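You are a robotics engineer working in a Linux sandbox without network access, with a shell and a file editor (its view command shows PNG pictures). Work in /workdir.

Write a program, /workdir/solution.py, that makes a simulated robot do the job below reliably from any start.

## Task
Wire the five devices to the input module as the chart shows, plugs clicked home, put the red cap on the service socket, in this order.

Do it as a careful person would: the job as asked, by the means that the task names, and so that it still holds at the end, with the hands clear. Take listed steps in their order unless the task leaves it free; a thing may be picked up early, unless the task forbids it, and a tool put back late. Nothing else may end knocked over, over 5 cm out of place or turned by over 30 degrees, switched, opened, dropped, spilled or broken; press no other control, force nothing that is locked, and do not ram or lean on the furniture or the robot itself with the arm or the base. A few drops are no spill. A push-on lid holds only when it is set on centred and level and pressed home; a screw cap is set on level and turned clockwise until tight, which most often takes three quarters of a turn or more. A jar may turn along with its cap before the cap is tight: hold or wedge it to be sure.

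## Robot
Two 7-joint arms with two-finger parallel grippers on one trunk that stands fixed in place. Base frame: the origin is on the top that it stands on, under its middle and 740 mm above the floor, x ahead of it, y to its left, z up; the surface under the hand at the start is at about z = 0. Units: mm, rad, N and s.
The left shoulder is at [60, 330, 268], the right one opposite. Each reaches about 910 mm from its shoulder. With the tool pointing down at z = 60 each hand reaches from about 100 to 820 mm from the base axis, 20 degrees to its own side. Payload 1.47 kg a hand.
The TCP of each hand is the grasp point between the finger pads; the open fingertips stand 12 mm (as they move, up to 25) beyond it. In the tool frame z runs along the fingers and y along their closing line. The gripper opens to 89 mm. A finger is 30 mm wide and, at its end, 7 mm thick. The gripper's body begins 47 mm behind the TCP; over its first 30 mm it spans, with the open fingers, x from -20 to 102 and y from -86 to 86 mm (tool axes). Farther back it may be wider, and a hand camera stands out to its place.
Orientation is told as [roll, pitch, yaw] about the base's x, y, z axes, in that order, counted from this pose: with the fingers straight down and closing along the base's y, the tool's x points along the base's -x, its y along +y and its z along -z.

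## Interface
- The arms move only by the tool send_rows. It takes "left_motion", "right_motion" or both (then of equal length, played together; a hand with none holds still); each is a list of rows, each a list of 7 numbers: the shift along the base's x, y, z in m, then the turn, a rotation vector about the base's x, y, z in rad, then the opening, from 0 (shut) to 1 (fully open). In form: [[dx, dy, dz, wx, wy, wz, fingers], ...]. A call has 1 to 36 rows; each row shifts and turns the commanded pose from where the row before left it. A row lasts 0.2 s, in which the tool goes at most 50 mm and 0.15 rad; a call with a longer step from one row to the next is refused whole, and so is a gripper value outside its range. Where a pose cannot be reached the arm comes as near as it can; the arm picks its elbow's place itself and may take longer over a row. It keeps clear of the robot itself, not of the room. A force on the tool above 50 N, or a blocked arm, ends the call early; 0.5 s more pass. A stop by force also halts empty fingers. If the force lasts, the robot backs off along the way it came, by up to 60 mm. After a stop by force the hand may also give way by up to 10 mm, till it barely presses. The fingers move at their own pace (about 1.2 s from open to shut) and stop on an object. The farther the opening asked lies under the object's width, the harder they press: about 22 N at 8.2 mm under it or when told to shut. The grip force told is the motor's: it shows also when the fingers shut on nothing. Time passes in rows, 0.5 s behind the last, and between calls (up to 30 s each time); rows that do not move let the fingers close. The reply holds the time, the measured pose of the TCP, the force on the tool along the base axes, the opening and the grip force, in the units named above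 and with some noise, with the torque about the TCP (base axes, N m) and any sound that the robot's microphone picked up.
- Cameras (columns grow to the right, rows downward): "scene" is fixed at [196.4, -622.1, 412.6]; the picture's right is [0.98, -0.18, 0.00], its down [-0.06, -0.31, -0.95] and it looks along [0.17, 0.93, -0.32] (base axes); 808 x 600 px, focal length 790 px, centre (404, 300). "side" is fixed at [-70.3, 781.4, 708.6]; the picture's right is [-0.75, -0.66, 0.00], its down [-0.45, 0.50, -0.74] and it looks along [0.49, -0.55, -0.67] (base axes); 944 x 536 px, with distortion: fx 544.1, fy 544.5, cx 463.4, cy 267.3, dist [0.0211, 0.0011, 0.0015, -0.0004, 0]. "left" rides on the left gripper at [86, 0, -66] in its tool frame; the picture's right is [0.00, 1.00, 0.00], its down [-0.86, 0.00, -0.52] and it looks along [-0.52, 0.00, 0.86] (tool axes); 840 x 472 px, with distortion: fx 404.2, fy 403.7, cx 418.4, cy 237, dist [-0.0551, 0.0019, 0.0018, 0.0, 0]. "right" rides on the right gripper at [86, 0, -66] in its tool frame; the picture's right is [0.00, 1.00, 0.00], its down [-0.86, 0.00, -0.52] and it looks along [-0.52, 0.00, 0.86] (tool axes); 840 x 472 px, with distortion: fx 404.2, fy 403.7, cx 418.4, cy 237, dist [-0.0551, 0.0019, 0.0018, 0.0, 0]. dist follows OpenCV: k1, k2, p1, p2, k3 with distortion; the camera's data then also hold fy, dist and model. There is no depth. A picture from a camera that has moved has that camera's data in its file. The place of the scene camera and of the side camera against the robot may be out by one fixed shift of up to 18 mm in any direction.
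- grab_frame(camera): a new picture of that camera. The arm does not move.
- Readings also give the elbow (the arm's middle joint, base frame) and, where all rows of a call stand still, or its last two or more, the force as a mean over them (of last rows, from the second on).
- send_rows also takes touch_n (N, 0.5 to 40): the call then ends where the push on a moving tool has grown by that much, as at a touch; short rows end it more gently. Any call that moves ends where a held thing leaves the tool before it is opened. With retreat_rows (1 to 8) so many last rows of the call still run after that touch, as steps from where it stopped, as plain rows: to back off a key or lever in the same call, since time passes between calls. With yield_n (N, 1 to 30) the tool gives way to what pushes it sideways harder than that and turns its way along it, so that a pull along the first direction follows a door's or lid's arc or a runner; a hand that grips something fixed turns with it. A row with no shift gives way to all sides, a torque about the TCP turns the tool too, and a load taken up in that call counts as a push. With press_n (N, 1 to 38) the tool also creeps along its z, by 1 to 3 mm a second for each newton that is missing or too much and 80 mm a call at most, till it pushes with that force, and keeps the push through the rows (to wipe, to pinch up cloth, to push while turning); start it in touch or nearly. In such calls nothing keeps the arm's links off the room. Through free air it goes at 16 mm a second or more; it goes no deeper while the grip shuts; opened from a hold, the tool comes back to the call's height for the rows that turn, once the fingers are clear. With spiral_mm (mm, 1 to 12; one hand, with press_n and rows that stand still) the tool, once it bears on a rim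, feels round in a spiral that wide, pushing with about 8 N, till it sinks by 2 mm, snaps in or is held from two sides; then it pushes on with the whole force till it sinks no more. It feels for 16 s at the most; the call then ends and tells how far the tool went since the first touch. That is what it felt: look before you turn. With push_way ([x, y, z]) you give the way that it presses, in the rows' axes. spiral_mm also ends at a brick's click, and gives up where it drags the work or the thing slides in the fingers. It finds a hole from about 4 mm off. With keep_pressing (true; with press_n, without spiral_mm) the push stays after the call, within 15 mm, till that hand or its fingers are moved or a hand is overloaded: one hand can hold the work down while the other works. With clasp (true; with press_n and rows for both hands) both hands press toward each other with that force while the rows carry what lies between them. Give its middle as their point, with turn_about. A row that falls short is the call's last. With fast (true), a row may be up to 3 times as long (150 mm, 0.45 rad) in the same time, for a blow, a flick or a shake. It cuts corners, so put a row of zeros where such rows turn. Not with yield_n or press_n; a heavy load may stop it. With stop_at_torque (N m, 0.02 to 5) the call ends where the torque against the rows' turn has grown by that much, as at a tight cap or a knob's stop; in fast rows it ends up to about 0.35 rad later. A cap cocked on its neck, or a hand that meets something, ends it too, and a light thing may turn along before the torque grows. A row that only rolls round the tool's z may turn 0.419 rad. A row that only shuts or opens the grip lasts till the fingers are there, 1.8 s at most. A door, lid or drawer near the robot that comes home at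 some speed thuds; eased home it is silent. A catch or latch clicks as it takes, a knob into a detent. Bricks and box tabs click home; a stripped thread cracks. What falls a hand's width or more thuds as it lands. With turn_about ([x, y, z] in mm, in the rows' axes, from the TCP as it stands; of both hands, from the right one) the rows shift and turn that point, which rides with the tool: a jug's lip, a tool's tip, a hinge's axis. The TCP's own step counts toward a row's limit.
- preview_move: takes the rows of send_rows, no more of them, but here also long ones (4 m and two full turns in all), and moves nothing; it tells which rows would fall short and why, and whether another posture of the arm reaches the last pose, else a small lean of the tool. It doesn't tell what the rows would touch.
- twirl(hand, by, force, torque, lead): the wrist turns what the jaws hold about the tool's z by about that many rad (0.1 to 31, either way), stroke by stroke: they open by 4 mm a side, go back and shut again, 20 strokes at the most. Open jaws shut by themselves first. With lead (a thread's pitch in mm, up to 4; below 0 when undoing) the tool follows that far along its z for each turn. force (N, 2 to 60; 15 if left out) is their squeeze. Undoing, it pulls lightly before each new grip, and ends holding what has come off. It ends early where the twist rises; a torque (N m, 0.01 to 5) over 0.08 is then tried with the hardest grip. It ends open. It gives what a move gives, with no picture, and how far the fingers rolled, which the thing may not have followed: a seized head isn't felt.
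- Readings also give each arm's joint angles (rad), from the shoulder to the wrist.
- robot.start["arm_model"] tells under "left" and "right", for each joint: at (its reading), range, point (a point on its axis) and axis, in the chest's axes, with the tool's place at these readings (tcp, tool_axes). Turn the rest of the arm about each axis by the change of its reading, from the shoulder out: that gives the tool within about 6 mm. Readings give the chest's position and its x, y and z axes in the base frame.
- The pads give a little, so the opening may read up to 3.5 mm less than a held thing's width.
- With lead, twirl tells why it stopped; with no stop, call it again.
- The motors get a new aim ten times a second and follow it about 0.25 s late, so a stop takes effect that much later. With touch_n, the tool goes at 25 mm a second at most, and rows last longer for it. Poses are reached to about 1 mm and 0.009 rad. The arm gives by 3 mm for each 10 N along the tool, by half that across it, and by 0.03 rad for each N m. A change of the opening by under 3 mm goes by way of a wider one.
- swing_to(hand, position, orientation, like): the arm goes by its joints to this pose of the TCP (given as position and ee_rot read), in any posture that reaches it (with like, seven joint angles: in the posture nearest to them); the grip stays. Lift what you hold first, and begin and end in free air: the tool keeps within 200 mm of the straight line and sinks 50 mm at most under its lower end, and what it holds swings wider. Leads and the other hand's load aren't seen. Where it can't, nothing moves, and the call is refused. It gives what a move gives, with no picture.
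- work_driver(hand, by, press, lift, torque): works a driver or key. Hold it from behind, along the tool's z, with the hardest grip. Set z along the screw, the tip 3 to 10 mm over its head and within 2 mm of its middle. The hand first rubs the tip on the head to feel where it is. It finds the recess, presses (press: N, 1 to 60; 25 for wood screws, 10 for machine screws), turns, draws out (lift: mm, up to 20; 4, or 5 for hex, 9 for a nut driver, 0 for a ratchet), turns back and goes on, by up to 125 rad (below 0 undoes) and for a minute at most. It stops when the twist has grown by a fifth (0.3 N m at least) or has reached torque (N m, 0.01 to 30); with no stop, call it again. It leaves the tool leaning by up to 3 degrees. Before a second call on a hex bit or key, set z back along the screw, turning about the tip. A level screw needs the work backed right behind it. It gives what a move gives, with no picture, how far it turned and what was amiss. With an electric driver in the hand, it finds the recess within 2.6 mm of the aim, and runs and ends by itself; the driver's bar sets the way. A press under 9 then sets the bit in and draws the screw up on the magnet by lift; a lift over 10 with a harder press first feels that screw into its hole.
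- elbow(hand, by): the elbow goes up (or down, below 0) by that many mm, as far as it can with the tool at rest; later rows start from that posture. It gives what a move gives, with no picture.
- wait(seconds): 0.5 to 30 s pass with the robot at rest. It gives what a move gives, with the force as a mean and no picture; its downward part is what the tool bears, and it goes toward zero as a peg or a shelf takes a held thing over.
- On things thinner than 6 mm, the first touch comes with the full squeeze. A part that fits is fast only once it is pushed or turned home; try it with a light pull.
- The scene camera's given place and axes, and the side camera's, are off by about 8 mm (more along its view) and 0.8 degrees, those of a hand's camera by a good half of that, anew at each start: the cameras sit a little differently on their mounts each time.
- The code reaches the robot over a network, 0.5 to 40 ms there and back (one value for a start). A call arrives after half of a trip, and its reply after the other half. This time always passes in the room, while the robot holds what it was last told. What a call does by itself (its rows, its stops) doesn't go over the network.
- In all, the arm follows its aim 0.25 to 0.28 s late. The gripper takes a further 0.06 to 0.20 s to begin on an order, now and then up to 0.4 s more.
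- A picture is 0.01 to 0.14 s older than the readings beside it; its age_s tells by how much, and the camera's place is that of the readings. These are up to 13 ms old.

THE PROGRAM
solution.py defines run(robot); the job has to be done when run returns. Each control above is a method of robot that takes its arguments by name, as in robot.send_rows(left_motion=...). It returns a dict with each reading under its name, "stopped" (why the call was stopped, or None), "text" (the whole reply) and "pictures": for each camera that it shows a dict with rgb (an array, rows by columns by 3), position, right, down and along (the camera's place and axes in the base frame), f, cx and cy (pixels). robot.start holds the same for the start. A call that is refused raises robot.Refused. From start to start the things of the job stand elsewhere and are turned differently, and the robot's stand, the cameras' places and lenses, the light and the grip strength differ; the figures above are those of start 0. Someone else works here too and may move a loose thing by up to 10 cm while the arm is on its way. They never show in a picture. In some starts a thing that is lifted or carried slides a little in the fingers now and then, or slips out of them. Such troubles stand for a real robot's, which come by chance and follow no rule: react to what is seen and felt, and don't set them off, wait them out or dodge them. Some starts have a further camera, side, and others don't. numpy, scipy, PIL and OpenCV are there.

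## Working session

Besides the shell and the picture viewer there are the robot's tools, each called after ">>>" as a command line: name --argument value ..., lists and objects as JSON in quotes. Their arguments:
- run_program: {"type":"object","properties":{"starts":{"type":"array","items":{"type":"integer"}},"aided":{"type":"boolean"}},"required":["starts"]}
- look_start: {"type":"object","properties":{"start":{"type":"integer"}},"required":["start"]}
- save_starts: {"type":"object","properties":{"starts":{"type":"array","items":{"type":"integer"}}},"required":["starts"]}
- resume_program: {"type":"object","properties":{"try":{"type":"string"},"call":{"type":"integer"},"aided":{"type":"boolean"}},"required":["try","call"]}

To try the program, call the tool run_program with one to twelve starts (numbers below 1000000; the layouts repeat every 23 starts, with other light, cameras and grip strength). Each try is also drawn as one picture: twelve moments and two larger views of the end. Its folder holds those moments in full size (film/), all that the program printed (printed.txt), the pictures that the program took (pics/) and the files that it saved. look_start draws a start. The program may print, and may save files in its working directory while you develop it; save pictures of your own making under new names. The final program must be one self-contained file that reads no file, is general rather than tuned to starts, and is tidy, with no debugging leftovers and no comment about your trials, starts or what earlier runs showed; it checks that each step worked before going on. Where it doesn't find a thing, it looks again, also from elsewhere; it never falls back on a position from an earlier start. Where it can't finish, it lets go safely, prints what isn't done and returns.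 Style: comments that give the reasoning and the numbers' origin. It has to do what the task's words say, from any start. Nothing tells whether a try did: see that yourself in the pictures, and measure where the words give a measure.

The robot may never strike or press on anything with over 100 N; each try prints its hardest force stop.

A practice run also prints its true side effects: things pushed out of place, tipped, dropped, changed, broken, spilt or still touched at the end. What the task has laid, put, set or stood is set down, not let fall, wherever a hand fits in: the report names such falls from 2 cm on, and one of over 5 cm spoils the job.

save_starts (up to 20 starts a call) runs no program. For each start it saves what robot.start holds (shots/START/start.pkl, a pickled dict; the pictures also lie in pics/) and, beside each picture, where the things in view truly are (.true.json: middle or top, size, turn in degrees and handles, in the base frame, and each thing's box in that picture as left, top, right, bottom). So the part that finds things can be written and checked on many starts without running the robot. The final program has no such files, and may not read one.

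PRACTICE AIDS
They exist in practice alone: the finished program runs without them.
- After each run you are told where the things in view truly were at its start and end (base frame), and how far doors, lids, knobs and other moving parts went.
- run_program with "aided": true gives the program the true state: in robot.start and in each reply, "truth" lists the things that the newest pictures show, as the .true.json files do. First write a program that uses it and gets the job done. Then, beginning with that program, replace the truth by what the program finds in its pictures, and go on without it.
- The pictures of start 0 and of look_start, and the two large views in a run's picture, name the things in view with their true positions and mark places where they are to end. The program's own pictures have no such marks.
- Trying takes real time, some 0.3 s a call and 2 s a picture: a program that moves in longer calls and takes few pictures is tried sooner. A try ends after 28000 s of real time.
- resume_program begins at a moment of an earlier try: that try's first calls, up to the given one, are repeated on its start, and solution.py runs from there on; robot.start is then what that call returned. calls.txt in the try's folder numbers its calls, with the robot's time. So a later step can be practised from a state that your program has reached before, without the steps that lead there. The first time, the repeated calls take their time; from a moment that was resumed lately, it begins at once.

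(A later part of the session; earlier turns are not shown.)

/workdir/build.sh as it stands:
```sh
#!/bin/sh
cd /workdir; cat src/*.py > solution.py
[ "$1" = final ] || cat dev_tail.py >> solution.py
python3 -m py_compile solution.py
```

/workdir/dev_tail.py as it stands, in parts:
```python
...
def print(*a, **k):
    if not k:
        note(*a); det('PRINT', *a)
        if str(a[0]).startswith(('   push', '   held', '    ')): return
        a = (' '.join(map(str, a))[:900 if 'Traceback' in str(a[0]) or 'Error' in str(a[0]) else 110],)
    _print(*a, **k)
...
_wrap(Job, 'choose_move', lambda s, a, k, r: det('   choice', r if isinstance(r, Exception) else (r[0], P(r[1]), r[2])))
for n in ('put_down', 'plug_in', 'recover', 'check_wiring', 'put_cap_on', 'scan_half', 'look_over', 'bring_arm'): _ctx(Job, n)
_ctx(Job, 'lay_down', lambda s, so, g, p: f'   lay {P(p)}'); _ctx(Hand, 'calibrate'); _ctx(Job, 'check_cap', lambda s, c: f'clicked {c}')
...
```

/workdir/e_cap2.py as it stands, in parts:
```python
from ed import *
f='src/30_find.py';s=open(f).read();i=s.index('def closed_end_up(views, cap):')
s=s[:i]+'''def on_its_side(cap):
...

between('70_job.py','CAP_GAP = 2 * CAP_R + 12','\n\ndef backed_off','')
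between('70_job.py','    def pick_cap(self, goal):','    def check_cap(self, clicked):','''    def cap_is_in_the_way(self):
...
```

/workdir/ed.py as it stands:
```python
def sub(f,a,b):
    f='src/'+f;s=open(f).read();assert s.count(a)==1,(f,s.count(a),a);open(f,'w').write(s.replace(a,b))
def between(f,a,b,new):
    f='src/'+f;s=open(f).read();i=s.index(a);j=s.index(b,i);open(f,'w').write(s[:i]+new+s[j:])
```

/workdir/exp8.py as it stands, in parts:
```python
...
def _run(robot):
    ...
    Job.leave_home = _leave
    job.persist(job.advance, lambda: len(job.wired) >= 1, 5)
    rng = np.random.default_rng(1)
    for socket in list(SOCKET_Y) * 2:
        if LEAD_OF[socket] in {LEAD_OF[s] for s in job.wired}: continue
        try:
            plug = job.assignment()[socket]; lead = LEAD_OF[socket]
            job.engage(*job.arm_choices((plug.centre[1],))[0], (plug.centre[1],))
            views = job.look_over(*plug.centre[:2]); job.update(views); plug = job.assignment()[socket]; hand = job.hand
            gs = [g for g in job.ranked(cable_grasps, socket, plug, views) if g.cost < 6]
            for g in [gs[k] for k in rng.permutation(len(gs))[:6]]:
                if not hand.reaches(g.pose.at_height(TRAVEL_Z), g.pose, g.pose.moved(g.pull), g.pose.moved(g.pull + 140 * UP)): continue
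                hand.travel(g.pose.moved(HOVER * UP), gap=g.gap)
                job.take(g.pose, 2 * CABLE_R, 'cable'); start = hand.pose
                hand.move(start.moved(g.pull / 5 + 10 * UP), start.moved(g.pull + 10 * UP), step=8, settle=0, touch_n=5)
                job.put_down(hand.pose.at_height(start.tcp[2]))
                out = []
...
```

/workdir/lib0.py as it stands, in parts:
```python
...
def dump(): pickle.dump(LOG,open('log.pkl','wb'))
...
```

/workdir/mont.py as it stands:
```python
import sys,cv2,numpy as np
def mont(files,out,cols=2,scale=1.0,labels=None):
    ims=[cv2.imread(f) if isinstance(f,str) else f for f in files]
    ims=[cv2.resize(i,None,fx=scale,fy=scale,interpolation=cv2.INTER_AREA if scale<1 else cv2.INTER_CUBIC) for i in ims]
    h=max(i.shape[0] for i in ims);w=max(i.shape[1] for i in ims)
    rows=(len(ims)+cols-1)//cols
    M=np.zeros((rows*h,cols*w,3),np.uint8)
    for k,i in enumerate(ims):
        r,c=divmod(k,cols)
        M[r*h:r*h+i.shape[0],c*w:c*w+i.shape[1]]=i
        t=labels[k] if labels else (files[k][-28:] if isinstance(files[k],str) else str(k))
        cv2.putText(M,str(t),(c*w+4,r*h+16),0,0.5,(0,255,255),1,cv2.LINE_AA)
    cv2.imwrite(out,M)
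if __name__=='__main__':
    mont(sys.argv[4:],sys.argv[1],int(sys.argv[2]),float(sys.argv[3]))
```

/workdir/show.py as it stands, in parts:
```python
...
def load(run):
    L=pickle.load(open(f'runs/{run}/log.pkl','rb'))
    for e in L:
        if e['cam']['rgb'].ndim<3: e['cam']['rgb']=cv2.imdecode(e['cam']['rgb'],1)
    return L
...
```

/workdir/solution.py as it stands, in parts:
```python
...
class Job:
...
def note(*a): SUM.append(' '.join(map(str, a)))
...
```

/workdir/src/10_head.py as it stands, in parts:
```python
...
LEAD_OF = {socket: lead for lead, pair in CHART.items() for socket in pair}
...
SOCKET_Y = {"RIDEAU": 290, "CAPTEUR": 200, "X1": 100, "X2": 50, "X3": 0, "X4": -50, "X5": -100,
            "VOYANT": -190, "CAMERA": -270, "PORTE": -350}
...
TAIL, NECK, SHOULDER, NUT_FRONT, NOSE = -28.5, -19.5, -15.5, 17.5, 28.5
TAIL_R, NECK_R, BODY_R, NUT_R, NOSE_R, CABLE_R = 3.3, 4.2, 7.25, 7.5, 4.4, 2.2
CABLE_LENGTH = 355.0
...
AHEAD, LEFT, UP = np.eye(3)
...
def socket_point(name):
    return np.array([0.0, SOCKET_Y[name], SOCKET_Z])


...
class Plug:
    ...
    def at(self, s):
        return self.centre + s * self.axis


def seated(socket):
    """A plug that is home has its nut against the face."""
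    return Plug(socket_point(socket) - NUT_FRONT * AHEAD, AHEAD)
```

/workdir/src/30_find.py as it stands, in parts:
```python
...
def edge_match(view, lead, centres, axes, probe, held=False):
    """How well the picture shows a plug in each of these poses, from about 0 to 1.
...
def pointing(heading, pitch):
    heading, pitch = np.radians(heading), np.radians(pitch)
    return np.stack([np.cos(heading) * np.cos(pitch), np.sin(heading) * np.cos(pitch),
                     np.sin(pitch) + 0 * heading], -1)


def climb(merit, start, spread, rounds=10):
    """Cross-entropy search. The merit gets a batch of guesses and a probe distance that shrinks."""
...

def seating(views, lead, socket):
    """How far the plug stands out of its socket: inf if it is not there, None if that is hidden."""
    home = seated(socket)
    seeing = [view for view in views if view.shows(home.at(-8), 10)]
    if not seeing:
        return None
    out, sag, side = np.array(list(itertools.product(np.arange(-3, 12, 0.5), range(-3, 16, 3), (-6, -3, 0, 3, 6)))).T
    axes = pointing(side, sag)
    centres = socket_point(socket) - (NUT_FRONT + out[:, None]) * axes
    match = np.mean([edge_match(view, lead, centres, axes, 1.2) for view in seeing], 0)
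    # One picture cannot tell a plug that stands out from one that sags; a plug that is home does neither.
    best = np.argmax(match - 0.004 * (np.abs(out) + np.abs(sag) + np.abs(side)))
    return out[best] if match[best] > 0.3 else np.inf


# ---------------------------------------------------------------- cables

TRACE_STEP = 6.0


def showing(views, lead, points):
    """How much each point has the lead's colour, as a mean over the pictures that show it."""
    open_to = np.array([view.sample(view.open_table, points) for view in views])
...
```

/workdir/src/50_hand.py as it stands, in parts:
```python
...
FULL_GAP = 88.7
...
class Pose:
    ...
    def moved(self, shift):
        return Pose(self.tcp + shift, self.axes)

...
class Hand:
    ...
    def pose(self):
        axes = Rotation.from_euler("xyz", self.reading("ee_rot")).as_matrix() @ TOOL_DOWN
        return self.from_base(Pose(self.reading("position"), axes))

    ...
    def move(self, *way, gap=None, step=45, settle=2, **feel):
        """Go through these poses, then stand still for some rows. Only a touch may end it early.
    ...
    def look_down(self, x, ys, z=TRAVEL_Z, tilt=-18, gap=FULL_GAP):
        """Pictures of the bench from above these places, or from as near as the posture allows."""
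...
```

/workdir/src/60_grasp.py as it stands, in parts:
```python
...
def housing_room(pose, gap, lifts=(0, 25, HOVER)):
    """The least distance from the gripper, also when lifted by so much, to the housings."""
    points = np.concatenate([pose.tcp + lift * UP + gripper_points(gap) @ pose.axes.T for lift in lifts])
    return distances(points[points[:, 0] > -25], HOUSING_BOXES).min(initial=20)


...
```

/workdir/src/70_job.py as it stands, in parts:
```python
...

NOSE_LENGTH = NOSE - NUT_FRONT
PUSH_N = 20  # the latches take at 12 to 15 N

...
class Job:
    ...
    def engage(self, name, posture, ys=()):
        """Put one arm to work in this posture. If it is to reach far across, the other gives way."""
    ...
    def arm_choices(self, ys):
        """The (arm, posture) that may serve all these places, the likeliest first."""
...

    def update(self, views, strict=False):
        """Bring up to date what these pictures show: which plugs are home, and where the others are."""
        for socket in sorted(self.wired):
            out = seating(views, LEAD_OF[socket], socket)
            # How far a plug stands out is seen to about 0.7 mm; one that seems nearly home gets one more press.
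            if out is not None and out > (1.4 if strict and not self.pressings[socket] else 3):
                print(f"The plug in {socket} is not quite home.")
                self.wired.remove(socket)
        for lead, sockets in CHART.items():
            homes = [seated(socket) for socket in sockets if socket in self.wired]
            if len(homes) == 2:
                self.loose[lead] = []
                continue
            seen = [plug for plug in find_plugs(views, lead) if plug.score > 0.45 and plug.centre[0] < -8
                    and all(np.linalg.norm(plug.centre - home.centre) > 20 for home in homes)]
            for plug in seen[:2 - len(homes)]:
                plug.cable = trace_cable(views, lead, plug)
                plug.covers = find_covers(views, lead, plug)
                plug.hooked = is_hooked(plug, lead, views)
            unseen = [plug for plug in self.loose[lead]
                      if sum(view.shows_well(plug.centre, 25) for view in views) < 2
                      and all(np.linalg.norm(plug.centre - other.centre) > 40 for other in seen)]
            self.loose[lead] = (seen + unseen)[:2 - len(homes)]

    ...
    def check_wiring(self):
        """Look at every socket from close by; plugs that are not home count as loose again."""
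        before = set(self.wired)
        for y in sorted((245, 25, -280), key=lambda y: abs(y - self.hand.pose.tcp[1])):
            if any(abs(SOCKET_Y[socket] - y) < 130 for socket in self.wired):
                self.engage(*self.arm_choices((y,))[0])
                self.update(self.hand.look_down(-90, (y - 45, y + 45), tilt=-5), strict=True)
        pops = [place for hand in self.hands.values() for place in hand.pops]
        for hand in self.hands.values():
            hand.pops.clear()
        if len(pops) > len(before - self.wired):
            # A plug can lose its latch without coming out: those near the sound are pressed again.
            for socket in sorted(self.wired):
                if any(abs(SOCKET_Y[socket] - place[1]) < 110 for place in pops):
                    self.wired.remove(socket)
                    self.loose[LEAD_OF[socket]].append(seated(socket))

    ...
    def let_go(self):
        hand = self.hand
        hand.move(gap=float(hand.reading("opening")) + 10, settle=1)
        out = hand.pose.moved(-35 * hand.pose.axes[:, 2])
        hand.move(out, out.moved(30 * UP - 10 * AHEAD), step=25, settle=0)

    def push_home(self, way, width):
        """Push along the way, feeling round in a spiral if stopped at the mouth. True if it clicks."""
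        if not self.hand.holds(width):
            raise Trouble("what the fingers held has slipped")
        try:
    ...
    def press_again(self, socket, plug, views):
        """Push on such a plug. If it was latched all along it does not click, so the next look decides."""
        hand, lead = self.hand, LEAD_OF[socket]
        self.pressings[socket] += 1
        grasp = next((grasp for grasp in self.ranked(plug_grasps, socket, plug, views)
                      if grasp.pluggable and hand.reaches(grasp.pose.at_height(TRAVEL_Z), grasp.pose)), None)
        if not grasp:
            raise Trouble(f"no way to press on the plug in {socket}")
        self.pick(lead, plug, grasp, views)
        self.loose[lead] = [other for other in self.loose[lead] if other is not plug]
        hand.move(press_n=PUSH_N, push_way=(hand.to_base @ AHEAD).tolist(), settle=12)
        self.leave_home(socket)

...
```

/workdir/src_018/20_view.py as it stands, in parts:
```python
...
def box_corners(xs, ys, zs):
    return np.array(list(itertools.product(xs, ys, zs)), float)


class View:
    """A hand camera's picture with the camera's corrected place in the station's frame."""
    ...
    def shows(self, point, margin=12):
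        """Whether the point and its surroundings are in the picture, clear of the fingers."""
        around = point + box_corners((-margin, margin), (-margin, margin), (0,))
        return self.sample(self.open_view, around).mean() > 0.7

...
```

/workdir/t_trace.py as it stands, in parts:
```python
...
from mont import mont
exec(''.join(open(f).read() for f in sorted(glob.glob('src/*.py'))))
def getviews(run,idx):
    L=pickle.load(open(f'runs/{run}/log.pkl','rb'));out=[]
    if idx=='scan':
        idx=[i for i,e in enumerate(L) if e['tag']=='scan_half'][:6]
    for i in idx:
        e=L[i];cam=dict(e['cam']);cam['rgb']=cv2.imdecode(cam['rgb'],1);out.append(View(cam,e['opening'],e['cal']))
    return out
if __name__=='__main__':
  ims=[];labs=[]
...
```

```bash
cd /workdir && cat runs/026_start2/sum.txt runs/026_start5/sum.txt | cut -c1-330
```

```text
stock 10 [] (-92,-376,8 h0 p90 s0.89)
68s #17 li blue PORTE (-153,-359,8 h-22 p-2 s0.99)  
home [ -24.2 -350.7   64.6] f [-1.2 -0.9 -0.6] [412.0, -250.0, 46.0] ['heard: snap']
   -1.0 0.0:2.4 0.0:2.6 -0.0:2.8 0.1:3.3 0.1:4.2
pulled 4 [ -24.3 -350.7   64.5] f [ 4.2 -1.  -1.8] [412.0, -250.0, 46.0] []
   1.0 0.0:-3.8 -0.0:-4.8 -0.0:-3.4 -0.0:-3.6 0.1:-1.0 0.1:-1.5 0.1:3.2 0.1:2.1 0.2:4.7 0.2:4.9 0.2:5.7 0.2:6.6 0.2:5.9 0.2:7.6 0.2:7.8 0.3:8.9 0.3:9.7 0.3:11.1 0.3:10.9 0.3:13.5 0.3:11.7 0.4:14.0 0.4:14.5 0.4:15.0 0.4:16.4 0.2:17.1 0.2:17.3 0.3:16.9 0.3:17.9 0.3:17.8
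pushed [ -24.  -351.3   64.6] f [-17.8   9.6   5.3] [412.0, -251.0, 46.0] []
   -1.0 0.0:-18.5 0.0:-15.2 0.0:-17.3 0.0:-15.3 0.0:-15.2 0.0:-15.1 0.0:-13.9 0.0:-14.5 0.0:-10.9 0.0:-12.4 0.0:-9.3 0.0:-10.7 0.1:-8.1 0.1:-9.6 0.1:-6.7 0.1:-6.8 0.1:-4.6 0.1:-5.1 0.1:-2.5 0.1:-3.0
pulled 8 [ -24.1 -350.9   64.2] f [-3.   1.  -1.8] [412.0, -251.0, 46.0] []
   1.0 0.0:2.7 0.0:4.8 0.0:5.0 0.0:7.7 0.0:6.9 0.1:7.9 0.1:8.0 0.1:9.1 0.1:10.4 0.1:11.4 0.1:12.5 0.1:12.4 0.2:14.4 0.2:12.8 0.2:14.4 0.2:14.7 0.3:16.2 0.3:17.0 0.4:18.0 0.4:18.5 0.9:20.4
pushed [ -23.2 -351.4   64. ] f [-20.4  11.4   3.5] [412.0, -251.0, 45.0] []
   -1.0 0.0:-18.0 0.0:-18.5 0.0:-17.5 0.0:-16.6 0.0:-16.4 0.0:-14.4 0.1:-14.0 0.1:-13.3 0.1:-12.4 0.1:-12.8 0.1:-10.3 0.1:-10.0 0.1:-8.7 0.1:-7.6 0.1:-6.2 0.1:-6.5 0.1:-4.8 0.1:-5.0 0.1:-4.4 0.2:-2.3
pulled 12 [ -23.4 -351.    63.7] f [-2.3 -0.3 -2.2] [412.0, -250.0, 45.0] []
   1.0 -0.0:2.8 0.1:4.9 0.1:4.2 0.1:6.5 0.1:6.3 0.1:8.0 0.1:8.4 0.2:9.8 0.2:10.9 0.2:12.4 0.2:12.6 0.2:11.4 0.2:13.9 0.2:12.5 0.2:14.5 0.2:15.3 0.3:15.7 0.3:16.3 0.3:19.0 0.3:18.2 0.4:20.9
pushed [ -23.  -351.3   63.8] f [-20.9  10.9   4.4] [412.0, -251.0, 45.0] []
   -1.0 0.0:-17.9 0.0:-18.5 0.0:-15.8 0.0:-16.1 0.0:-16.7 0.0:-15.5 0.0:-16.1 0.0:-13.1 0.0:-13.6 0.1:-12.0 0.1:-12.3 0.1:-9.9 0.1:-10.2 0.1:-8.5 0.1:-7.9 0.2:-7.6 0.2:-6.8 0.3:-4.1 0.3:-4.3 0.3:-2.7
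pulled 30 [ -23.3 -350.7   63.4] f [-2.7  0.2 -2.8] [412.0, -250.0, 45.0] []
   1.0 0.0:3.0 0.0:5.2 0.0:5.1 0.1:6.7 0.1:6.4 0.1:9.3 0.1:10.5 0.1:9.6 0.1:10.6 0.2:12.4 0.2:12.2 0.2:11.9 0.2:13.9 0.2:15.5 0.2:15.7 0.3:17.7 0.3:18.2 0.3:18.2 0.3:18.0 0.3:18.0 0.3:20.4
pushed [ -23.  -351.1   63.6] f [-20.4  10.3   5.2] [412.0, -251.0, 45.0] []
   -1.0 -0.1:-20.5 0.0:-18.0 -0.1:-19.6 0.0:-15.8 0.0:-16.6 0.0:-15.5 0.0:-14.9 0.0:-13.5
draw RIDEAU [-45.3 -31.2   0. ] t-0 h-25 30 [[8.0]]
draw CAPTEUR [-31.8  44.9   0. ] t-25 h5 33 [[8.0]]
draw X1 [-19.9  51.3   0. ] t-25 h-9 36 [[8.0]]
draw X2 [-51.3 -19.9   0. ] t-25 h-9 39 [[8.0]]
draw X4 [-32.4 -44.4   0. ] t-12 h-6 44 [[8.0]]
draw VOYANT [-23.9 -49.6   0. ] t12 h4 47 [[8.0]]
draw CAMERA [-20.1 -51.2   0. ] t-25 h9 50 [[8.0]]
draw RIDEAU [-0.7 55.   0. ] t-25 h-29 53 [[8.0]]
draw CAPTEUR [ -0.3 -55.    0. ] t-25 h30 56 [[8.0]]
draw X1 [-34.   43.3   0. ] t-25 h-22 59 [[8.0]]
draw X2 [-40.1 -37.6   0. ] t-0 h13 62 [[8.0]]
draw X3 [-41.9 -35.6   0. ] t-0 h10 65 [[8.0]]
draw X4 [-27.4 -47.7   0. ] t-0 h0 68 [[8.0]]
draw VOYANT [-54.8   5.2   0. ] t12 h25 71 [[8.0]]
draw CAMERA [-54.7   5.9   0. ] t-12 h24 74 [[8.0]]
stock 10 [] (-57,-366,8 h0 p90 s0.87)
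62s #17 ri blue PORTE (-149,-350,7 h-1 p-2 s0.98)  
home [ -26.6 -351.1   63.7] f [-2.3 -0.7  0.3] [412.0, -250.0, 46.0] ['heard: snap']
   -1.0 0.0:-1.9 0.0:1.6 0.0:2.8 -0.0:7.6
pulled 4 [ -26.6 -351.2   63.7] f [ 7.6  1.6 -4.5] [412.0, -250.0, 46.0] []
   1.0 -0.0:-2.5 -0.0:-2.5 -0.0:-0.7 -0.0:0.7 -0.0:0.5 -0.0:4.0 -0.0:4.3 0.1:7.2 0.1:7.0 0.1:8.7 0.1:9.1 0.3:11.3 0.5:10.5 0.5:10.1 0.6:12.5 0.6:13.0 0.6:12.4 0.6:13.7 0.8:14.8 0.9:14.1 0.9:18.4 0.9:18.6 1.6:19.8 1.7:17.5 1.7:18.3 1.7:20.3
pushed [ -24.9 -351.1   61.3] f [-20.3   1.9   6.1] [412.0, -250.0, 44.0] []
   -1.0 0.0:-20.1 -0.1:-20.5 0.0:-12.7 0.0:-13.6 0.0:-14.0 0.0:-8.2 0.0:-10.1 0.0:-6.6 0.1:-4.5 0.1:-3.7 0.2:-3.6 0.2:-3.4 0.2:-2.6 0.2:-3.0 0.2:-2.5 0.3:-1.2 0.3:-1.1 0.5:-0.2 0.5:0.6 0.8:2.7
pulled 8 [ -25.7 -351.1   62.5] f [ 2.7  0.4 -8.8] [412.0, -250.0, 45.0] []
   1.0 0.0:-1.6 0.0:2.0 0.0:5.6 0.0:5.8 0.1:8.5 0.1:8.3 0.1:9.4 0.3:12.1 0.3:11.1 0.4:14.4 0.7:16.8 0.8:17.3 0.8:13.9 0.8:13.1 0.8:18.0 0.8:18.2 0.9:19.8 1.2:22.1
pushed [ -24.5 -350.9   61.6] f [-22.1  -1.7   8.2] [412.0, -250.0, 45.0] []
   -1.0 -0.1:-21.7 -0.0:-16.6 -0.0:-15.4 -0.0:-12.4 -0.0:-9.3 -0.0:-8.7 0.1:-6.7 0.1:-6.4 0.1:-6.4 0.1:-3.3 0.1:-2.9 0.2:-1.8 0.2:-1.0 0.1:-0.3 0.1:-0.2 0.1:0.6 0.1:0.9 0.2:3.7 0.3:4.5 0.2:6.5
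pulled 12 [ -24.7 -351.4   63.4] f [ 6.5  2.9 -8.8] [412.0, -250.0, 46.0] []
   1.0 -0.0:-2.7 -0.0:-2.3 -0.0:0.9 -0.0:0.0 -0.0:4.8 -0.0:2.9 0.1:7.2 0.1:9.0 0.2:7.2 0.2:8.0 0.2:10.1 0.3:11.2 0.2:13.5 0.2:12.8 0.4:13.3 0.4:14.5 0.4:14.3 0.5:14.7 0.5:15.9 0.6:18.5 0.7:17.3 0.9:20.2
pushed [ -23.8 -351.1   62. ] f [-20.2   1.7   8.9] [413.0, -250.0, 45.0] []
   -1.0 0.0:-17.2 0.0:-18.6 0.1:-13.5 0.1:-14.0 0.1:-11.7 0.1:-11.3 0.2:-8.5 0.2:-7.8 0.2:-5.4 0.2:-6.2 0.2:-2.8 0.2:-2.4 0.3:-2.9 0.3:-3.3 0.3:0.3 0.3:0.4 0.4:2.5 0.7:1.0 0.7:5.5 0.7:3.9
pulled 30 [ -24.5 -351.3   63.2] f [ 3.9  0.1 -7.9] [412.0, -250.0, 45.0] []
   1.0 0.0:-5.4 0.0:-2.8 0.0:-2.9 -0.0:1.1 0.0:1.3 0.0:4.8 0.1:6.8 0.1:8.7 0.3:12.9 0.3:13.1 0.3:14.4 0.4:15.4 0.4:14.8 0.4:14.8 0.4:14.6 0.5:15.7 0.8:18.8 0.9:20.5
pushed [ -23.6 -351.1   62.1] f [-20.5   0.8   6.4] [413.0, -250.0, 45.0] []
   -1.0 0.0:-16.8 0.0:-13.1 0.0:-13.1 0.0:-10.8 0.0:-10.4 0.0:-9.7 0.1:-6.5 0.1:-7.0
draw RIDEAU [-5.9 54.7  0. ] t-0 h-24 30 [[8.0]]
draw CAPTEUR [-30.8 -45.6   0. ] t-12 h-4 33 [[8.0]]
draw X2 [-37.7 -40.1   0. ] t-25 h17 38 [[8.0]]
draw X3 [-22.3 -50.3   0. ] t-25 h6 41 [[8.0]]
draw X4 [-22.8 -50.1   0. ] t-25 h6 44 [[8.0]]
draw VOYANT [-25.8 -48.6   0. ] t-0 h32 47 [[8.0]]
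draw RIDEAU [-3.9 54.9  0. ] t-12 h-26 52 [[8.0]]
draw CAPTEUR [-31.4  45.1   0. ] t-25 h5 55 [[8.0]]
draw X2 [-49.6  23.7   0. ] t-25 h34 60 [[8.0]]
draw X3 [-41.4  36.2   0. ] t-25 h-11 63 [[8.0]]
draw X4 [-47.5 -27.7   0. ] t12 h0 66 [[8.0]]
draw VOYANT [-54.7   5.8   0. ] t-12 h24 69 [[8.0]]
```

```bash
cd /workdir && cat t_trace.py | head -20; cat > t_seat.py <<'E'
import sys,glob,pickle,cv2,numpy as np
src=''.join(open(f).read() for f in sorted(glob.glob('src/*.py')));exec(src)
def dataset():
    D=[]
    for run in ['020_start6','024_start30','018_start15']+[r[5:] for r in sorted(glob.glob('runs/02[34]_start*')) if r!='runs/024_start30'][::2]:
        L=pickle.load(open(f'runs/{run}/log.pkl','rb'))
        i=0
        while i<len(L)-1:
            a,b=L[i],L[i+1]
            if a['tag']==b['tag'] and a['hand']==b['hand'] and (a['tag']=='check_wiring' or a['tag']=='look_over' and run in('020_start6','024_start30','018_start15') and i>50):
                D.append((run,i,a,b));i+=2
            else:i+=1
    return D
def views_of(a,b):
    return [View({**e['cam'],'rgb':cv2.imdecode(e['cam']['rgb'],1)},e['opening'],e['cal']) for e in (a,b)]
def truth_of(a,b,s):
    Y=round(a['cal'][7]/50)*50+SOCKET_Y[s]
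    for t in a['truth']+b['truth']:
        if t['name']==LEAD_OF[s]+' plug' and np.linalg.norm(np.array(t['centre'])-(412,Y,45))<6: return t
def fine(views,lead,socket,pivot=0,pen=0.002):
    home=seated(socket);seeing=[v for v in views if v.shows(home.at(-8),10)]
    def match(g,probe):
        axes=pointing(g[:,2],g[:,1]);c=socket_point(socket)+pivot*AHEAD-(NUT_FRONT+pivot+g[:,:1])*axes
        return np.mean([edge_match(v,lead,c,axes,probe) for v in seeing],0)
    g=climb(lambda g,p:match(g,p)-pen*np.abs(g[:,1:]).sum(1),(0,0,0),(2,3,2))
    return g,len(seeing),match(g[None],1.2)[0]
if __name__=='__main__':
    R=[]
    for run,i,a,b in dataset():
        V=views_of(a,b)
        for s in sorted(SOCKET_Y,key=LEAD_OF.get):
            t=truth_of(a,b,s)
            if t is None: continue
            o=seating(V,LEAD_OF[s],s)
            if o is None: continue
            f=[fine(V,LEAD_OF[s],s,5,p) for p in (0.001,0.006)]
            R.append(dict(run=run,i=i,tag=a['tag'],s=s,x=t['centre'][0],z=t['centre'][2],tilt=t['tilt'],old=o,f=f,dy=min(abs(v.eye[1]-SOCKET_Y[s]) for v in V),eye=V[0].eye))
    pickle.dump(R,open('seat.pkl','wb'))
E
time python3 t_seat.py; python3 - <<'E'
import pickle,numpy as np
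np.set_printoptions(precision=2,suppress=True)
R=pickle.load(open('/workdir/seat.pkl','rb'))
for name,sel in (('all',lambda r:True),('near2',lambda r:r['dy']<110 and r['f'][0][1]==2),('near1',lambda r:r['dy']<110 and r['f'][0][1]==1),('far',lambda r:r['dy']>=110)):
  for x in (410,411,412,413):
    q=[r for r in R if r['x']==x and sel(r)]
    if q: print(name,x,len(q),*[np.percentile(v,[0,5,50,95,100]) for v in ([min(r['old'],9) for r in q],[r['f'][0][0][0] for r in q],[r['f'][1][0][0] for r in q])])
E
```

```text
import sys,pickle,glob,re,time,numpy as np,cv2
from mont import mont
exec(''.join(open(f).read() for f in sorted(glob.glob('src/*.py'))))
def getviews(run,idx):
    L=pickle.load(open(f'runs/{run}/log.pkl','rb'));out=[]
    if idx=='scan':
        idx=[i for i,e in enumerate(L) if e['tag']=='scan_half'][:6]
    for i in idx:
        e=L[i];cam=dict(e['cam']);cam['rgb']=cv2.imdecode(cam['rgb'],1);out.append(View(cam,e['opening'],e['cal']))
    return out
if __name__=='__main__':
  ims=[];labs=[]
  for a in sys.argv[1:]:
    run,sel=a.split(':');idx='scan' if sel=='scan' else [int(x) for x in sel.split(',')]
    V=getviews(run,idx);show=V[0] if sel!='scan' else V[0];im=show.rgb[...,::-1].astype(np.uint8).copy();t=0
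    for lead in CHART:
        for p in [p for p in find_plugs(V,lead) if p.score>.45 and p.centre[0]<-8 and p.centre[2]<35][:2]:
            t0=time.time();c=trace_cable(V,lead,p);cov=find_covers(V,lead,p,c);t+=time.time()-t0
            for q in show.project(c): cv2.circle(im,(int(q[0]),int(q[1])),1,(255,255,255),-1)
            q=show.project(p.at(NOSE+12));cv2.putText(im,' '.join(f'{k[:3]}{v:.0f}' for k,v in cov.items()),(int(q[0])-20,int(q[1])),0,.55,(0,255,255),2)
all 410 14 [0.   0.33 1.   2.67 3.  ] [-0.13  0.69  1.7   2.    2.11] [-0.03  0.63  1.54  2.14  2.23]
all 411 21 [0.5 0.5 1.  2.  2. ] [0.43 0.54 1.25 3.02 4.1 ] [0.59 0.6  1.33 2.04 3.02]
all 412 644 [-3.  -1.   0.   0.5  1.5] [-3.05 -0.93 -0.13  1.11  4.12] [-2.66 -1.   -0.26  0.54  1.58]
all 413 27 [-1.   -0.85  0.    0.35  0.5 ] [-1.28 -0.93 -0.07  0.69  0.72] [-0.89 -0.79 -0.3   0.49  0.6 ]
near2 410 9 [1.  1.  1.5 2.8 3. ] [1.27 1.43 1.81 2.04 2.11] [1.4  1.45 1.77 2.18 2.23]
near2 411 17 [0.5 0.5 1.  1.6 2. ] [0.43 0.52 1.16 1.84 1.87] [0.59 0.6  1.27 1.9  1.9 ]
near2 412 220 [-2.   -0.52  0.    1.    1.5 ] [-2.03 -0.63 -0.06  0.57  1.11] [-1.89 -0.7  -0.13  0.55  1.05]
near2 413 11 [-0.5 -0.5  0.   0.   0. ] [-0.72 -0.71 -0.    0.6   0.64] [-0.76 -0.71 -0.08  0.27  0.38]
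near1 410 1 [0. 0. 0. 0. 0.] [-0.13 -0.13 -0.13 -0.13 -0.13] [-0.03 -0.03 -0.03 -0.03 -0.03]
near1 412 68 [-3.   -2.33 -0.25  0.5   1.  ] [-3.05 -2.16  0.14  2.03  2.82] [-2.66 -2.13 -0.45  0.79  1.58]
near1 413 7 [-1.   -0.85  0.    0.    0.  ] [-1.28 -1.09 -0.55  0.5   0.72] [-0.89 -0.86 -0.67  0.26  0.6 ]
far 410 4 [0.5  0.5  0.75 1.   1.  ] [1.13 1.17 1.48 1.78 1.83] [0.98 1.02 1.36 1.51 1.52]
far 411 4 [1.   1.07 1.5  1.92 2.  ] [1.2  1.34 2.58 3.94 4.1 ] [1.26 1.36 1.98 2.87 3.02]
far 412 356 [-1.5 -1.  -0.5  0.5  1. ] [-3.03 -0.99 -0.23  1.35  4.12] [-1.27 -1.   -0.34  0.48  1.31]
far 413 9 [-1.  -0.8 -0.5  0.5  0.5] [-1.02 -0.82  0.04  0.62  0.72] [-0.78 -0.69 -0.25  0.48  0.53]
real	2m3.229s
user	2m1.699s
sys	0m1.630s
```

```bash
cd /workdir && cp -r src src_024 && python3 - <<'E'
from ed import *
between('30_find.py','def seating(','# ---------------------------------------------------------------- cables','''def seating(views, lead, socket):
    """How far the plug stands out of its socket: inf if it is not there, None if that is hidden."""
    seeing = [view for view in views if view.shows(seated(socket).at(-8), 10)]
    if not seeing:
        return None

    def match(guesses, probe):
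        """Guesses are: how far it stands out, and how far it sags and leans aside about its nose's middle."""
        axes = pointing(guesses[:, 2], guesses[:, 1])
        centres = socket_point(socket) + NOSE_LENGTH / 2 * (AHEAD - axes) - (NUT_FRONT + guesses[:, :1]) * axes
        return np.mean([edge_match(view, lead, centres, axes, probe) for view in seeing], 0)

    def merit(guesses, probe):
        # One picture cannot tell a plug that stands out from one that sags; a plug that is home does neither.
        return match(guesses, probe) - np.abs(guesses) @ (0.003, 0.006, 0.006)

    coarse = box_corners(range(-2, 12), range(-3, 16, 3), range(-6, 7, 3))
    best = climb(merit, coarse[merit(coarse, 1.2).argmax()], (1.5, 2, 2))
    return best[0] if match(best[None], 1.2)[0] > 0.3 else np.inf


''')
sub('10_head.py','''TAIL_R, NECK_R, BODY_R''','''NOSE_LENGTH = NOSE - NUT_FRONT
TAIL_R, NECK_R, BODY_R''')
sub('70_job.py','''NOSE_LENGTH = NOSE - NUT_FRONT
''','')
sub('70_job.py','''    def update(self, views, strict=False):
        """Bring up to date what these pictures show: which plugs are home, and where the others are."""
        for socket in sorted(self.wired):
            out = seating(views, LEAD_OF[socket], socket)
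            # How far a plug stands out is seen to about 0.7 mm; one that seems nearly home gets one more press.
            if out is not None and out > (1.4 if strict and not self.pressings[socket] else 3):
''','''    def update(self, views, close=()):
        """Bring up to date what these pictures show: which plugs are home, and where the others are."""
        for socket in sorted(self.wired):
            out = seating(views, LEAD_OF[socket], socket)
            # A tug at its cable can ease a plug out by 2.5 mm without a sound. That shows only if the
            # socket is among those seen from close by, to about 0.4 mm.
            if out is not None and out > (1.2 if socket in close and self.pressings[socket] < 2 else 3):
''')
sub('70_job.py','''        for y in sorted((245, 25, -280), key=lambda y: abs(y - self.hand.pose.tcp[1])):
            if any(abs(SOCKET_Y[socket] - y) < 130 for socket in self.wired):
                self.engage(*self.arm_choices((y,))[0])
                self.update(self.hand.look_down(-90, (y - 45, y + 45), tilt=-5), strict=True)
''','''        for y in sorted((245, 0, -270), key=lambda y: abs(y - self.hand.pose.tcp[1])):
            close = [socket for socket in self.wired if abs(SOCKET_Y[socket] - y) <= 100]
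            if close:
                self.engage(*self.arm_choices((y,))[0])
                self.update(self.hand.look_down(-75, (y - 45, y + 45), tilt=0), close)
''')
sub('70_job.py','''        hand.move(press_n=PUSH_N, push_way=(hand.to_base @ AHEAD).tolist(), settle=12)
''','''        # A latched plug is as stiff as a wall, so the push builds up slowly; the arm gives by some 12 mm.
        hand.move(hand.pose.moved((NOSE_LENGTH + 14) * AHEAD), step=0.8, settle=0, touch_n=PUSH_N)
''')
sub('70_job.py','''        hand.move(out, out.moved(30 * UP - 10 * AHEAD), step=25, settle=0)
''','''        hand.move(out, out.moved(30 * UP - 10 * AHEAD), step=25, settle=0)
        # A cable that runs aslant between half-open pads wedges there and would be taken along.
        gaps = [gap for gap in (FULL_GAP, 50.0) if housing_room(hand.pose, gap) > 8]
        if gaps:
            hand.move(gap=gaps[0], settle=1)
''')
E
grep -n "hand.move(aim(-20, 0, 140, 20), gap=60)" src/70_job.py; cat > t_seat2.py <<'E'
from t_seat import *
R=[]
for run,i,a,b in dataset():
    V=views_of(a,b)
    for s in sorted(SOCKET_Y,key=LEAD_OF.get):
        t=truth_of(a,b,s)
        if t is None: continue
        o=seating(V,LEAD_OF[s],s)
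        if o is None: continue
        n=sum(v.shows(seated(s).at(-8),10) for v in V)
        R.append((t['centre'][0],min(o,9),n==2 and abs((V[0].eye[1]+V[1].eye[1])/2-SOCKET_Y[s])<=110))
R=np.array(R);np.set_printoptions(precision=2,suppress=True)
for near in (1,0):
    for x in (410,411,412,413):
        q=R[(R[:,0]==x)&(R[:,2]==near),1]
        if len(q): print(near,x,len(q),np.percentile(q,[0,5,50,95,99,100]))
E
time python3 t_seat2.py
```

```text
583:        hand.move(aim(-20, 0, 140, 20), gap=60)
1 410 9 [1.37 1.41 1.76 2.18 2.22 2.23]
1 411 17 [0.57 0.61 1.22 1.88 1.88 1.88]
1 412 176 [-1.05 -0.59 -0.08  0.52  0.92  1.08]
1 413 9 [-0.76 -0.72 -0.04  0.24  0.33  0.35]
0 410 5 [-0.02  0.14  1.22  1.47  1.48  1.49]
0 411 4 [1.23 1.31 1.83 2.85 2.98 3.01]
0 412 468 [-2.63 -0.96 -0.28  0.39  0.95  1.62]
0 413 18 [-0.87 -0.79 -0.33  0.53  0.54  0.54]
real	1m11.989s
user	1m11.010s
sys	0m1.324s
```

```bash
cd /workdir && cat > exp9.py <<'E'


_ph = Job.push_home
N = [0]
def _fake(self, way, width):
    N[0] += 1
    if N[0] in (1, 3, 5):
        self.hand.move(self.hand.pose.moved(20 * AHEAD), step=0.6, settle=0, touch_n=(4, 7, 9)[N[0] // 2]); note('fake', self.hand.pose.tcp); return True
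    return _ph(self, way, width)
Job.push_home = _fake
E
./build.sh && python3 chk.py && cat exp9.py >> solution.py; python3 -m py_compile solution.py
```

```text
undefined set()
unused set()
attr? set()
long [] 1929
```

>>> run_program --starts '[43,45,39]' --aided true

```text
start 43: the program ran to its end; ended at 618 s after 344 calls; force stops 0; side effects: none; picture: runs/027_start43/film.png
truly, at the start (base frame, mm): yellow lead middle [220.0, 522.0, 3.0]; yellow plug middle [345.0, 537.0, 8.0], turned -104.0 degrees; yellow plug middle [324.0, 451.0, 8.0], turned -104.0 degrees; orange lead middle [248.0, 252.0, 3.0]; orange plug middle [374.0, 255.0, 8.0], turned -106.0 degrees; orange plug middle [343.0, 173.0, 8.0], turned -110.0 degrees; purple lead middle [220.0, 329.0, 5.0]; purple plug middle [321.0, 403.0, 8.0], turned -70.0 degrees; purple plug middle [342.0, 331.0, 8.0], turned -73.0 degrees; black lead middle [253.0, 65.0, 3.0]; black plug middle [369.0, 111.0, 8.0], turned -89.0 degrees; black plug middle [370.0, 23.0, 8.0], turned -89.0 degrees; blue lead middle [200.0, -83.0, 3.0]; blue plug middle [293.0, 0.0, 8.0], turned -69.0 degrees; blue plug middle [324.0, -82.0, 8.0], turned -69.0 degrees; service socket middle [452.0, 250.0, 90.0], turned -90.0 degrees
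truly, at the end (base frame, mm): yellow lead middle [305.0, 445.0, 24.0]; yellow plug middle [412.0, 540.0, 46.0], turned -90.0 degrees; yellow plug middle [412.0, 350.0, 46.0], turned -91.0 degrees; orange lead middle [313.0, 180.0, 26.0]; orange plug middle [412.0, 299.0, 45.0], turned -89.0 degrees; orange plug middle [412.0, 60.0, 46.0], turned -90.0 degrees; purple lead middle [307.0, 350.0, 24.0]; purple plug middle [413.0, 450.0, 45.0], turned -90.0 degrees; purple plug middle [412.0, 250.0, 46.0], turned -91.0 degrees; black lead middle [310.0, 90.0, 24.0]; black plug middle [412.0, 200.0, 46.0], turned -90.0 degrees; black plug middle [412.0, -20.0, 46.0], turned -90.0 degrees; blue lead middle [315.0, 25.0, 30.0]; blue plug middle [412.0, 150.0, 46.0], turned -90.0 degrees; blue plug middle [412.0, -100.0, 46.0], turned -90.0 degrees; service socket middle [452.0, 250.0, 90.0], turned -90.0 degrees
The plug in VOYANT is not quite home.
The plug in X2 is not quite home.
The plug in X1 is not quite home.
All ten plugs are home and the cap is on.
cpu 126 MB 308 min 17

start 45: the program ran to its end; ended at 712 s after 398 calls; force stops 0; side effects: none; picture: runs/027_start45/film.png
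truly, at the start (base frame, mm): yellow lead middle [232.0, 305.0, 3.0]; yellow plug middle [317.0, 398.0, 8.0], turned -63.0 degrees; yellow plug middle [356.0, 319.0, 8.0], turned -63.0 degrees; orange lead middle [248.0, 63.0, 4.0]; orange plug middle [365.0, 108.0, 8.0], turned -90.0 degrees; orange plug middle [365.0, 20.0, 8.0], turned -90.0 degrees; purple lead middle [220.0, 90.0, 3.0]; purple plug middle [329.0, 152.0, 8.0], turned -81.0 degrees; purple plug middle [343.0, 65.0, 8.0], turned -81.0 degrees; black lead middle [238.0, -70.0, 3.0]; black plug middle [352.0, -17.0, 8.0], turned -86.0 degrees; black plug middle [358.0, -105.0, 8.0], turned -86.0 degrees; blue lead middle [204.0, -202.0, 3.0]; blue plug middle [317.0, -147.0, 8.0], turned -85.0 degrees; blue plug middle [325.0, -235.0, 8.0], turned -85.0 degrees; service socket middle [452.0, 100.0, 90.0], turned -90.0 degrees
truly, at the end (base frame, mm): yellow lead middle [305.0, 294.0, 24.0]; yellow plug middle [412.0, 390.0, 46.0], turned -90.0 degrees; yellow plug middle [412.0, 200.0, 46.0], turned -91.0 degrees; orange lead middle [313.0, 30.0, 27.0]; orange plug middle [412.0, 150.0, 45.0], turned -90.0 degrees; orange plug middle [412.0, -90.0, 46.0], turned -90.0 degrees; purple lead middle [306.0, 200.0, 25.0]; purple plug middle [412.0, 300.0, 44.0], turned -90.0 degrees; purple plug middle [412.0, 100.0, 46.0], turned -90.0 degrees; black lead middle [312.0, -67.0, 25.0]; black plug middle [412.0, 50.0, 46.0], turned -90.0 degrees; black plug middle [412.0, -170.0, 46.0], turned -90.0 degrees; blue lead middle [315.0, -124.0, 24.0]; blue plug middle [412.0, 0.0, 46.0], turned -90.0 degrees; blue plug middle [412.0, -249.0, 44.0], turned -93.0 degrees; service socket middle [452.0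, 100.0, 90.0], turned -90.0 degrees
The plug in PORTE is not quite home.
The plug in CAPTEUR is not quite home.
The plug in PORTE is not quite home.
All ten plugs are home and the cap is on.
cpu 163 MB 370 min 18

start 39: the program ran to its end; ended at 881 s after 491 calls; force stops 0; side effects: none; picture: runs/027_start39/film.png
truly, at the start (base frame, mm): yellow lead middle [246.0, 240.0, 3.0]; yellow plug middle [360.0, 291.0, 8.0], turned -87.0 degrees; yellow plug middle [366.0, 203.0, 8.0], turned -87.0 degrees; orange lead middle [254.0, 62.0, 3.0]; orange plug middle [366.0, 117.0, 8.0], turned -85.0 degrees; orange plug middle [375.0, 30.0, 8.0], turned -85.0 degrees; purple lead middle [198.0, 185.0, 5.0]; purple plug middle [312.0, 239.0, 8.0], turned -81.0 degrees; purple plug middle [317.0, 154.0, 8.0], turned -86.0 degrees; black lead middle [235.0, -109.0, 3.0]; black plug middle [327.0, -24.0, 8.0], turned -68.0 degrees; black plug middle [360.0, -105.0, 8.0], turned -68.0 degrees; blue lead middle [192.0, -175.0, 5.0]; blue plug middle [316.0, -171.0, 8.0], turned -107.0 degrees; blue plug middle [288.0, -255.0, 8.0], turned -110.0 degrees; service socket middle [452.0, 100.0, 90.0], turned -90.0 degrees
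truly, at the end (base frame, mm): yellow lead middle [305.0, 294.0, 22.0]; yellow plug middle [413.0, 390.0, 44.0], turned -91.0 degrees; yellow plug middle [413.0, 200.0, 45.0], turned -90.0 degrees; orange lead middle [313.0, 30.0, 24.0]; orange plug middle [413.0, 150.0, 45.0], turned -90.0 degrees; orange plug middle [412.0, -90.0, 45.0], turned -90.0 degrees; purple lead middle [306.0, 201.0, 26.0]; purple plug middle [412.0, 300.0, 45.0], turned -90.0 degrees; purple plug middle [413.0, 100.0, 45.0], turned -90.0 degrees; black lead middle [310.0, -61.0, 24.0]; black plug middle [412.0, 50.0, 46.0], turned -90.0 degrees; black plug middle [412.0, -170.0, 46.0], turned -90.0 degrees; blue lead middle [315.0, -124.0, 28.0]; blue plug middle [412.0, 0.0, 46.0], turned -90.0 degrees; blue plug middle [412.0, -250.0, 45.0], turned -90.0 degrees; service socket middle [452.0, 100.0, 90.0], turned -90.0 degrees
The plug in PORTE is not quite home.
The plug in PORTE is not quite home.
The plug in VOYANT is not quite home.
The plug in RIDEAU is not quite home.
The plug in VOYANT is not quite home.
The plug in VOYANT is not quite home.
The plug in PORTE is not quite home.
All ten plugs are home and the cap is on.
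cpu 235 MB 383 min 23
```

```bash
cd /workdir && for s in 43 45 39; do grep -e fake -e PRESS -e 'not quite' -e heard -e Setback runs/027_start$s/sum.txt | cut -c1-150; grep -h "touch_n': 20" runs/027_start$s/detail.txt | cut -c1-200; done; grep -h seating runs/027*/detail.txt | wc -l
```

```text
fake [ -32.8 -189.7   65.1]
The plug in VOYANT is not quite home.
fake [-34.6  50.9  65.8]
The plug in X2 is not quite home.
203s #33 PRESS X2 (-23,49,45 h1 p-1 s0.90)
fake [-35.2 101.   64.8]
The plug in X1 is not quite home.
   l 220.4 [-28.1  49.6  61.5] e [-19.7   0.6   0.3] f [ 0.1  0.3 -0.1] o 15.9 {'touch_n': 20} ['heard: snap', 'stopped in row 15 (left hand): TOUCH']
fake [ -34.  -350.5   65.1]
The plug in PORTE is not quite home.
fake [ -36.4 -350.6   65.7]
fake [-29.4 199.5  64.3]
The plug in CAPTEUR is not quite home.
The plug in PORTE is not quite home.
377s #54 PRESS CAPTEUR (-23,200,46 h-0 p-0 s0.88)
560s #75 PRESS PORTE (-23,-348,43 h-3 p-6 s0.93)
   l 393.7 [-34.  199.4  61.4] e [-19.3   0.2  -1.3] f [ 1.  -0.1 -0.4] o 15.4 {'touch_n': 20} ['heard: snap', 'stopped in row 18 (left hand): TOUCH']
   r 578.1 [ -28.1 -348.6   59.4] e [-19.   -0.6  -0.8] f [ 1.8 -1.9 -0.6] o 14.7 {'touch_n': 20} ['heard: snap', 'stopped in row 21 (right hand): TOUCH']
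fake [ -32.9 -350.1   64.3]
The plug in PORTE is not quite home.
128s #25 PRESS PORTE (-26,-351,40 h2 p7 s0.98)
The plug in PORTE is not quite home.
fake [ -32.2 -190.    64.6]
The plug in VOYANT is not quite home.
fake [-32.  298.5  60.4]
The plug in RIDEAU is not quite home.
351s #52 PRESS RIDEAU (-22,290,43 h1 p-0 s0.82)
421s #59 PRESS VOYANT (-24,-188,42 h-4 p-3 s0.84)
The plug in VOYANT is not quite home.
493s #70 PRESS VOYANT (-23,-189,44 h-3 p0 s0.83)
The plug in VOYANT is not quite home.
749s #99 PRESS PORTE (-25,-350,40 h-0 p-0 s0.96)
The plug in PORTE is not quite home.
   r 144.2 [ -40.7 -351.4   50.7] e [-20.7  -0.   -3.1] f [ 1.  -0.2  0.7] o 15.0 {'touch_n': 20} ['stopped in row 21 (right hand): TOUCH']
   l 367.2 [-31.8 289.3  61.4] e [-19.7   0.    0.2] f [-2.4 -1.1  2.7] o 15.5 {'touch_n': 20} ['heard: snap', 'stopped in row 16 (left hand): TOUCH']
   l 439.3 [ -37.7 -187.9   57.8] e [-22.   -0.1  -1.8] f [ 1.9 -0.8 -0.5] o 15.5 {'touch_n': 20} ['stopped in row 18 (left hand): TOUCH']
   r 509.2 [ -27.  -188.5   61.3] e [-23.1   0.2   0. ] f [2.7 2.3 0. ] o 15.1 {'touch_n': 20} ['stopped in row 10 (right hand): TOUCH']
   r 764.7 [ -39.4 -350.1   54.8] e [-22.5  -0.2  -2.6] f [ 1.3 -0.1 -0.4] o 15.0 {'touch_n': 20} ['stopped in row 17 (right hand): TOUCH']
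242
```

```bash
cd /workdir && cut -c1-110 runs/027_start39/sum.txt | grep -e PORTE -e VOYANT -e lay -e DRAW -e push -e cost; grep -h "spiral_mm" runs/027_start39/detail.txt | grep -e ' -35[01]\.' -e ' -349\.' -e ' -1[89][089]\.' | cut -c1-200
```

```text
60s #17 ri blue PORTE (-143,-354,8 h-19 p-3 s0.99)  
The plug in PORTE is not quite home.
128s #25 PRESS PORTE (-26,-351,40 h2 p7 s0.98)
   cost 13.3 gap 25.0 (-14,0,19 h180 p10 s0.00)
The plug in PORTE is not quite home.
156s #28 ri orange VOYANT (-55,-70,7 h5 p-0 s0.97)  
The plug in VOYANT is not quite home.
   cost 6.8 gap 25.0 (-10,0,20 h-180 p17 s0.00)
421s #59 PRESS VOYANT (-24,-188,42 h-4 p-3 s0.84)
   cost 17.3 gap 20.0 (-14,-0,19 h-180 p10 s0.00)
The plug in VOYANT is not quite home.
493s #70 PRESS VOYANT (-23,-189,44 h-3 p0 s0.83)
   cost 19.3 gap 20.0 (-3,0,17 h180 p10 s0.00)
The plug in VOYANT is not quite home.
576s #81 li orange VOYANT (-20,-189,44 h-3 p2 s0.77)  
   cost 16.1 gap 20.0 (-3,0,17 h180 p10 s0.00)
   DRAW worth 6.8 -> (-147,-274,8 h13 p-1 s0.86) 
749s #99 PRESS PORTE (-25,-350,40 h-0 p-0 s0.96)
   cost 16.1 gap 25.0 (-14,0,19 h-180 p10 s0.00)
The plug in PORTE is not quite home.
796s #108 ri blue PORTE (-23,-350,39 h-1 p-2 s0.93)  
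   cost 15.6 gap 25.0 (-14,-0,19 h-180 p10 s0.00)
847s #118 ri cap (12,-451,8 h0 p90 s0.96) t-0 h-0 cost 0.3
   r 815.8 [ -33.7 -349.6   61.8] e  f [-0.4 -1.  -0.8] o 15.0 {'press_n': 20, 'spiral_mm': 5} ['the right tool went since the first touch: [7.7, 0.4, 0.6]', 'heard: snap', 'stopped in row 2 (right ha
```

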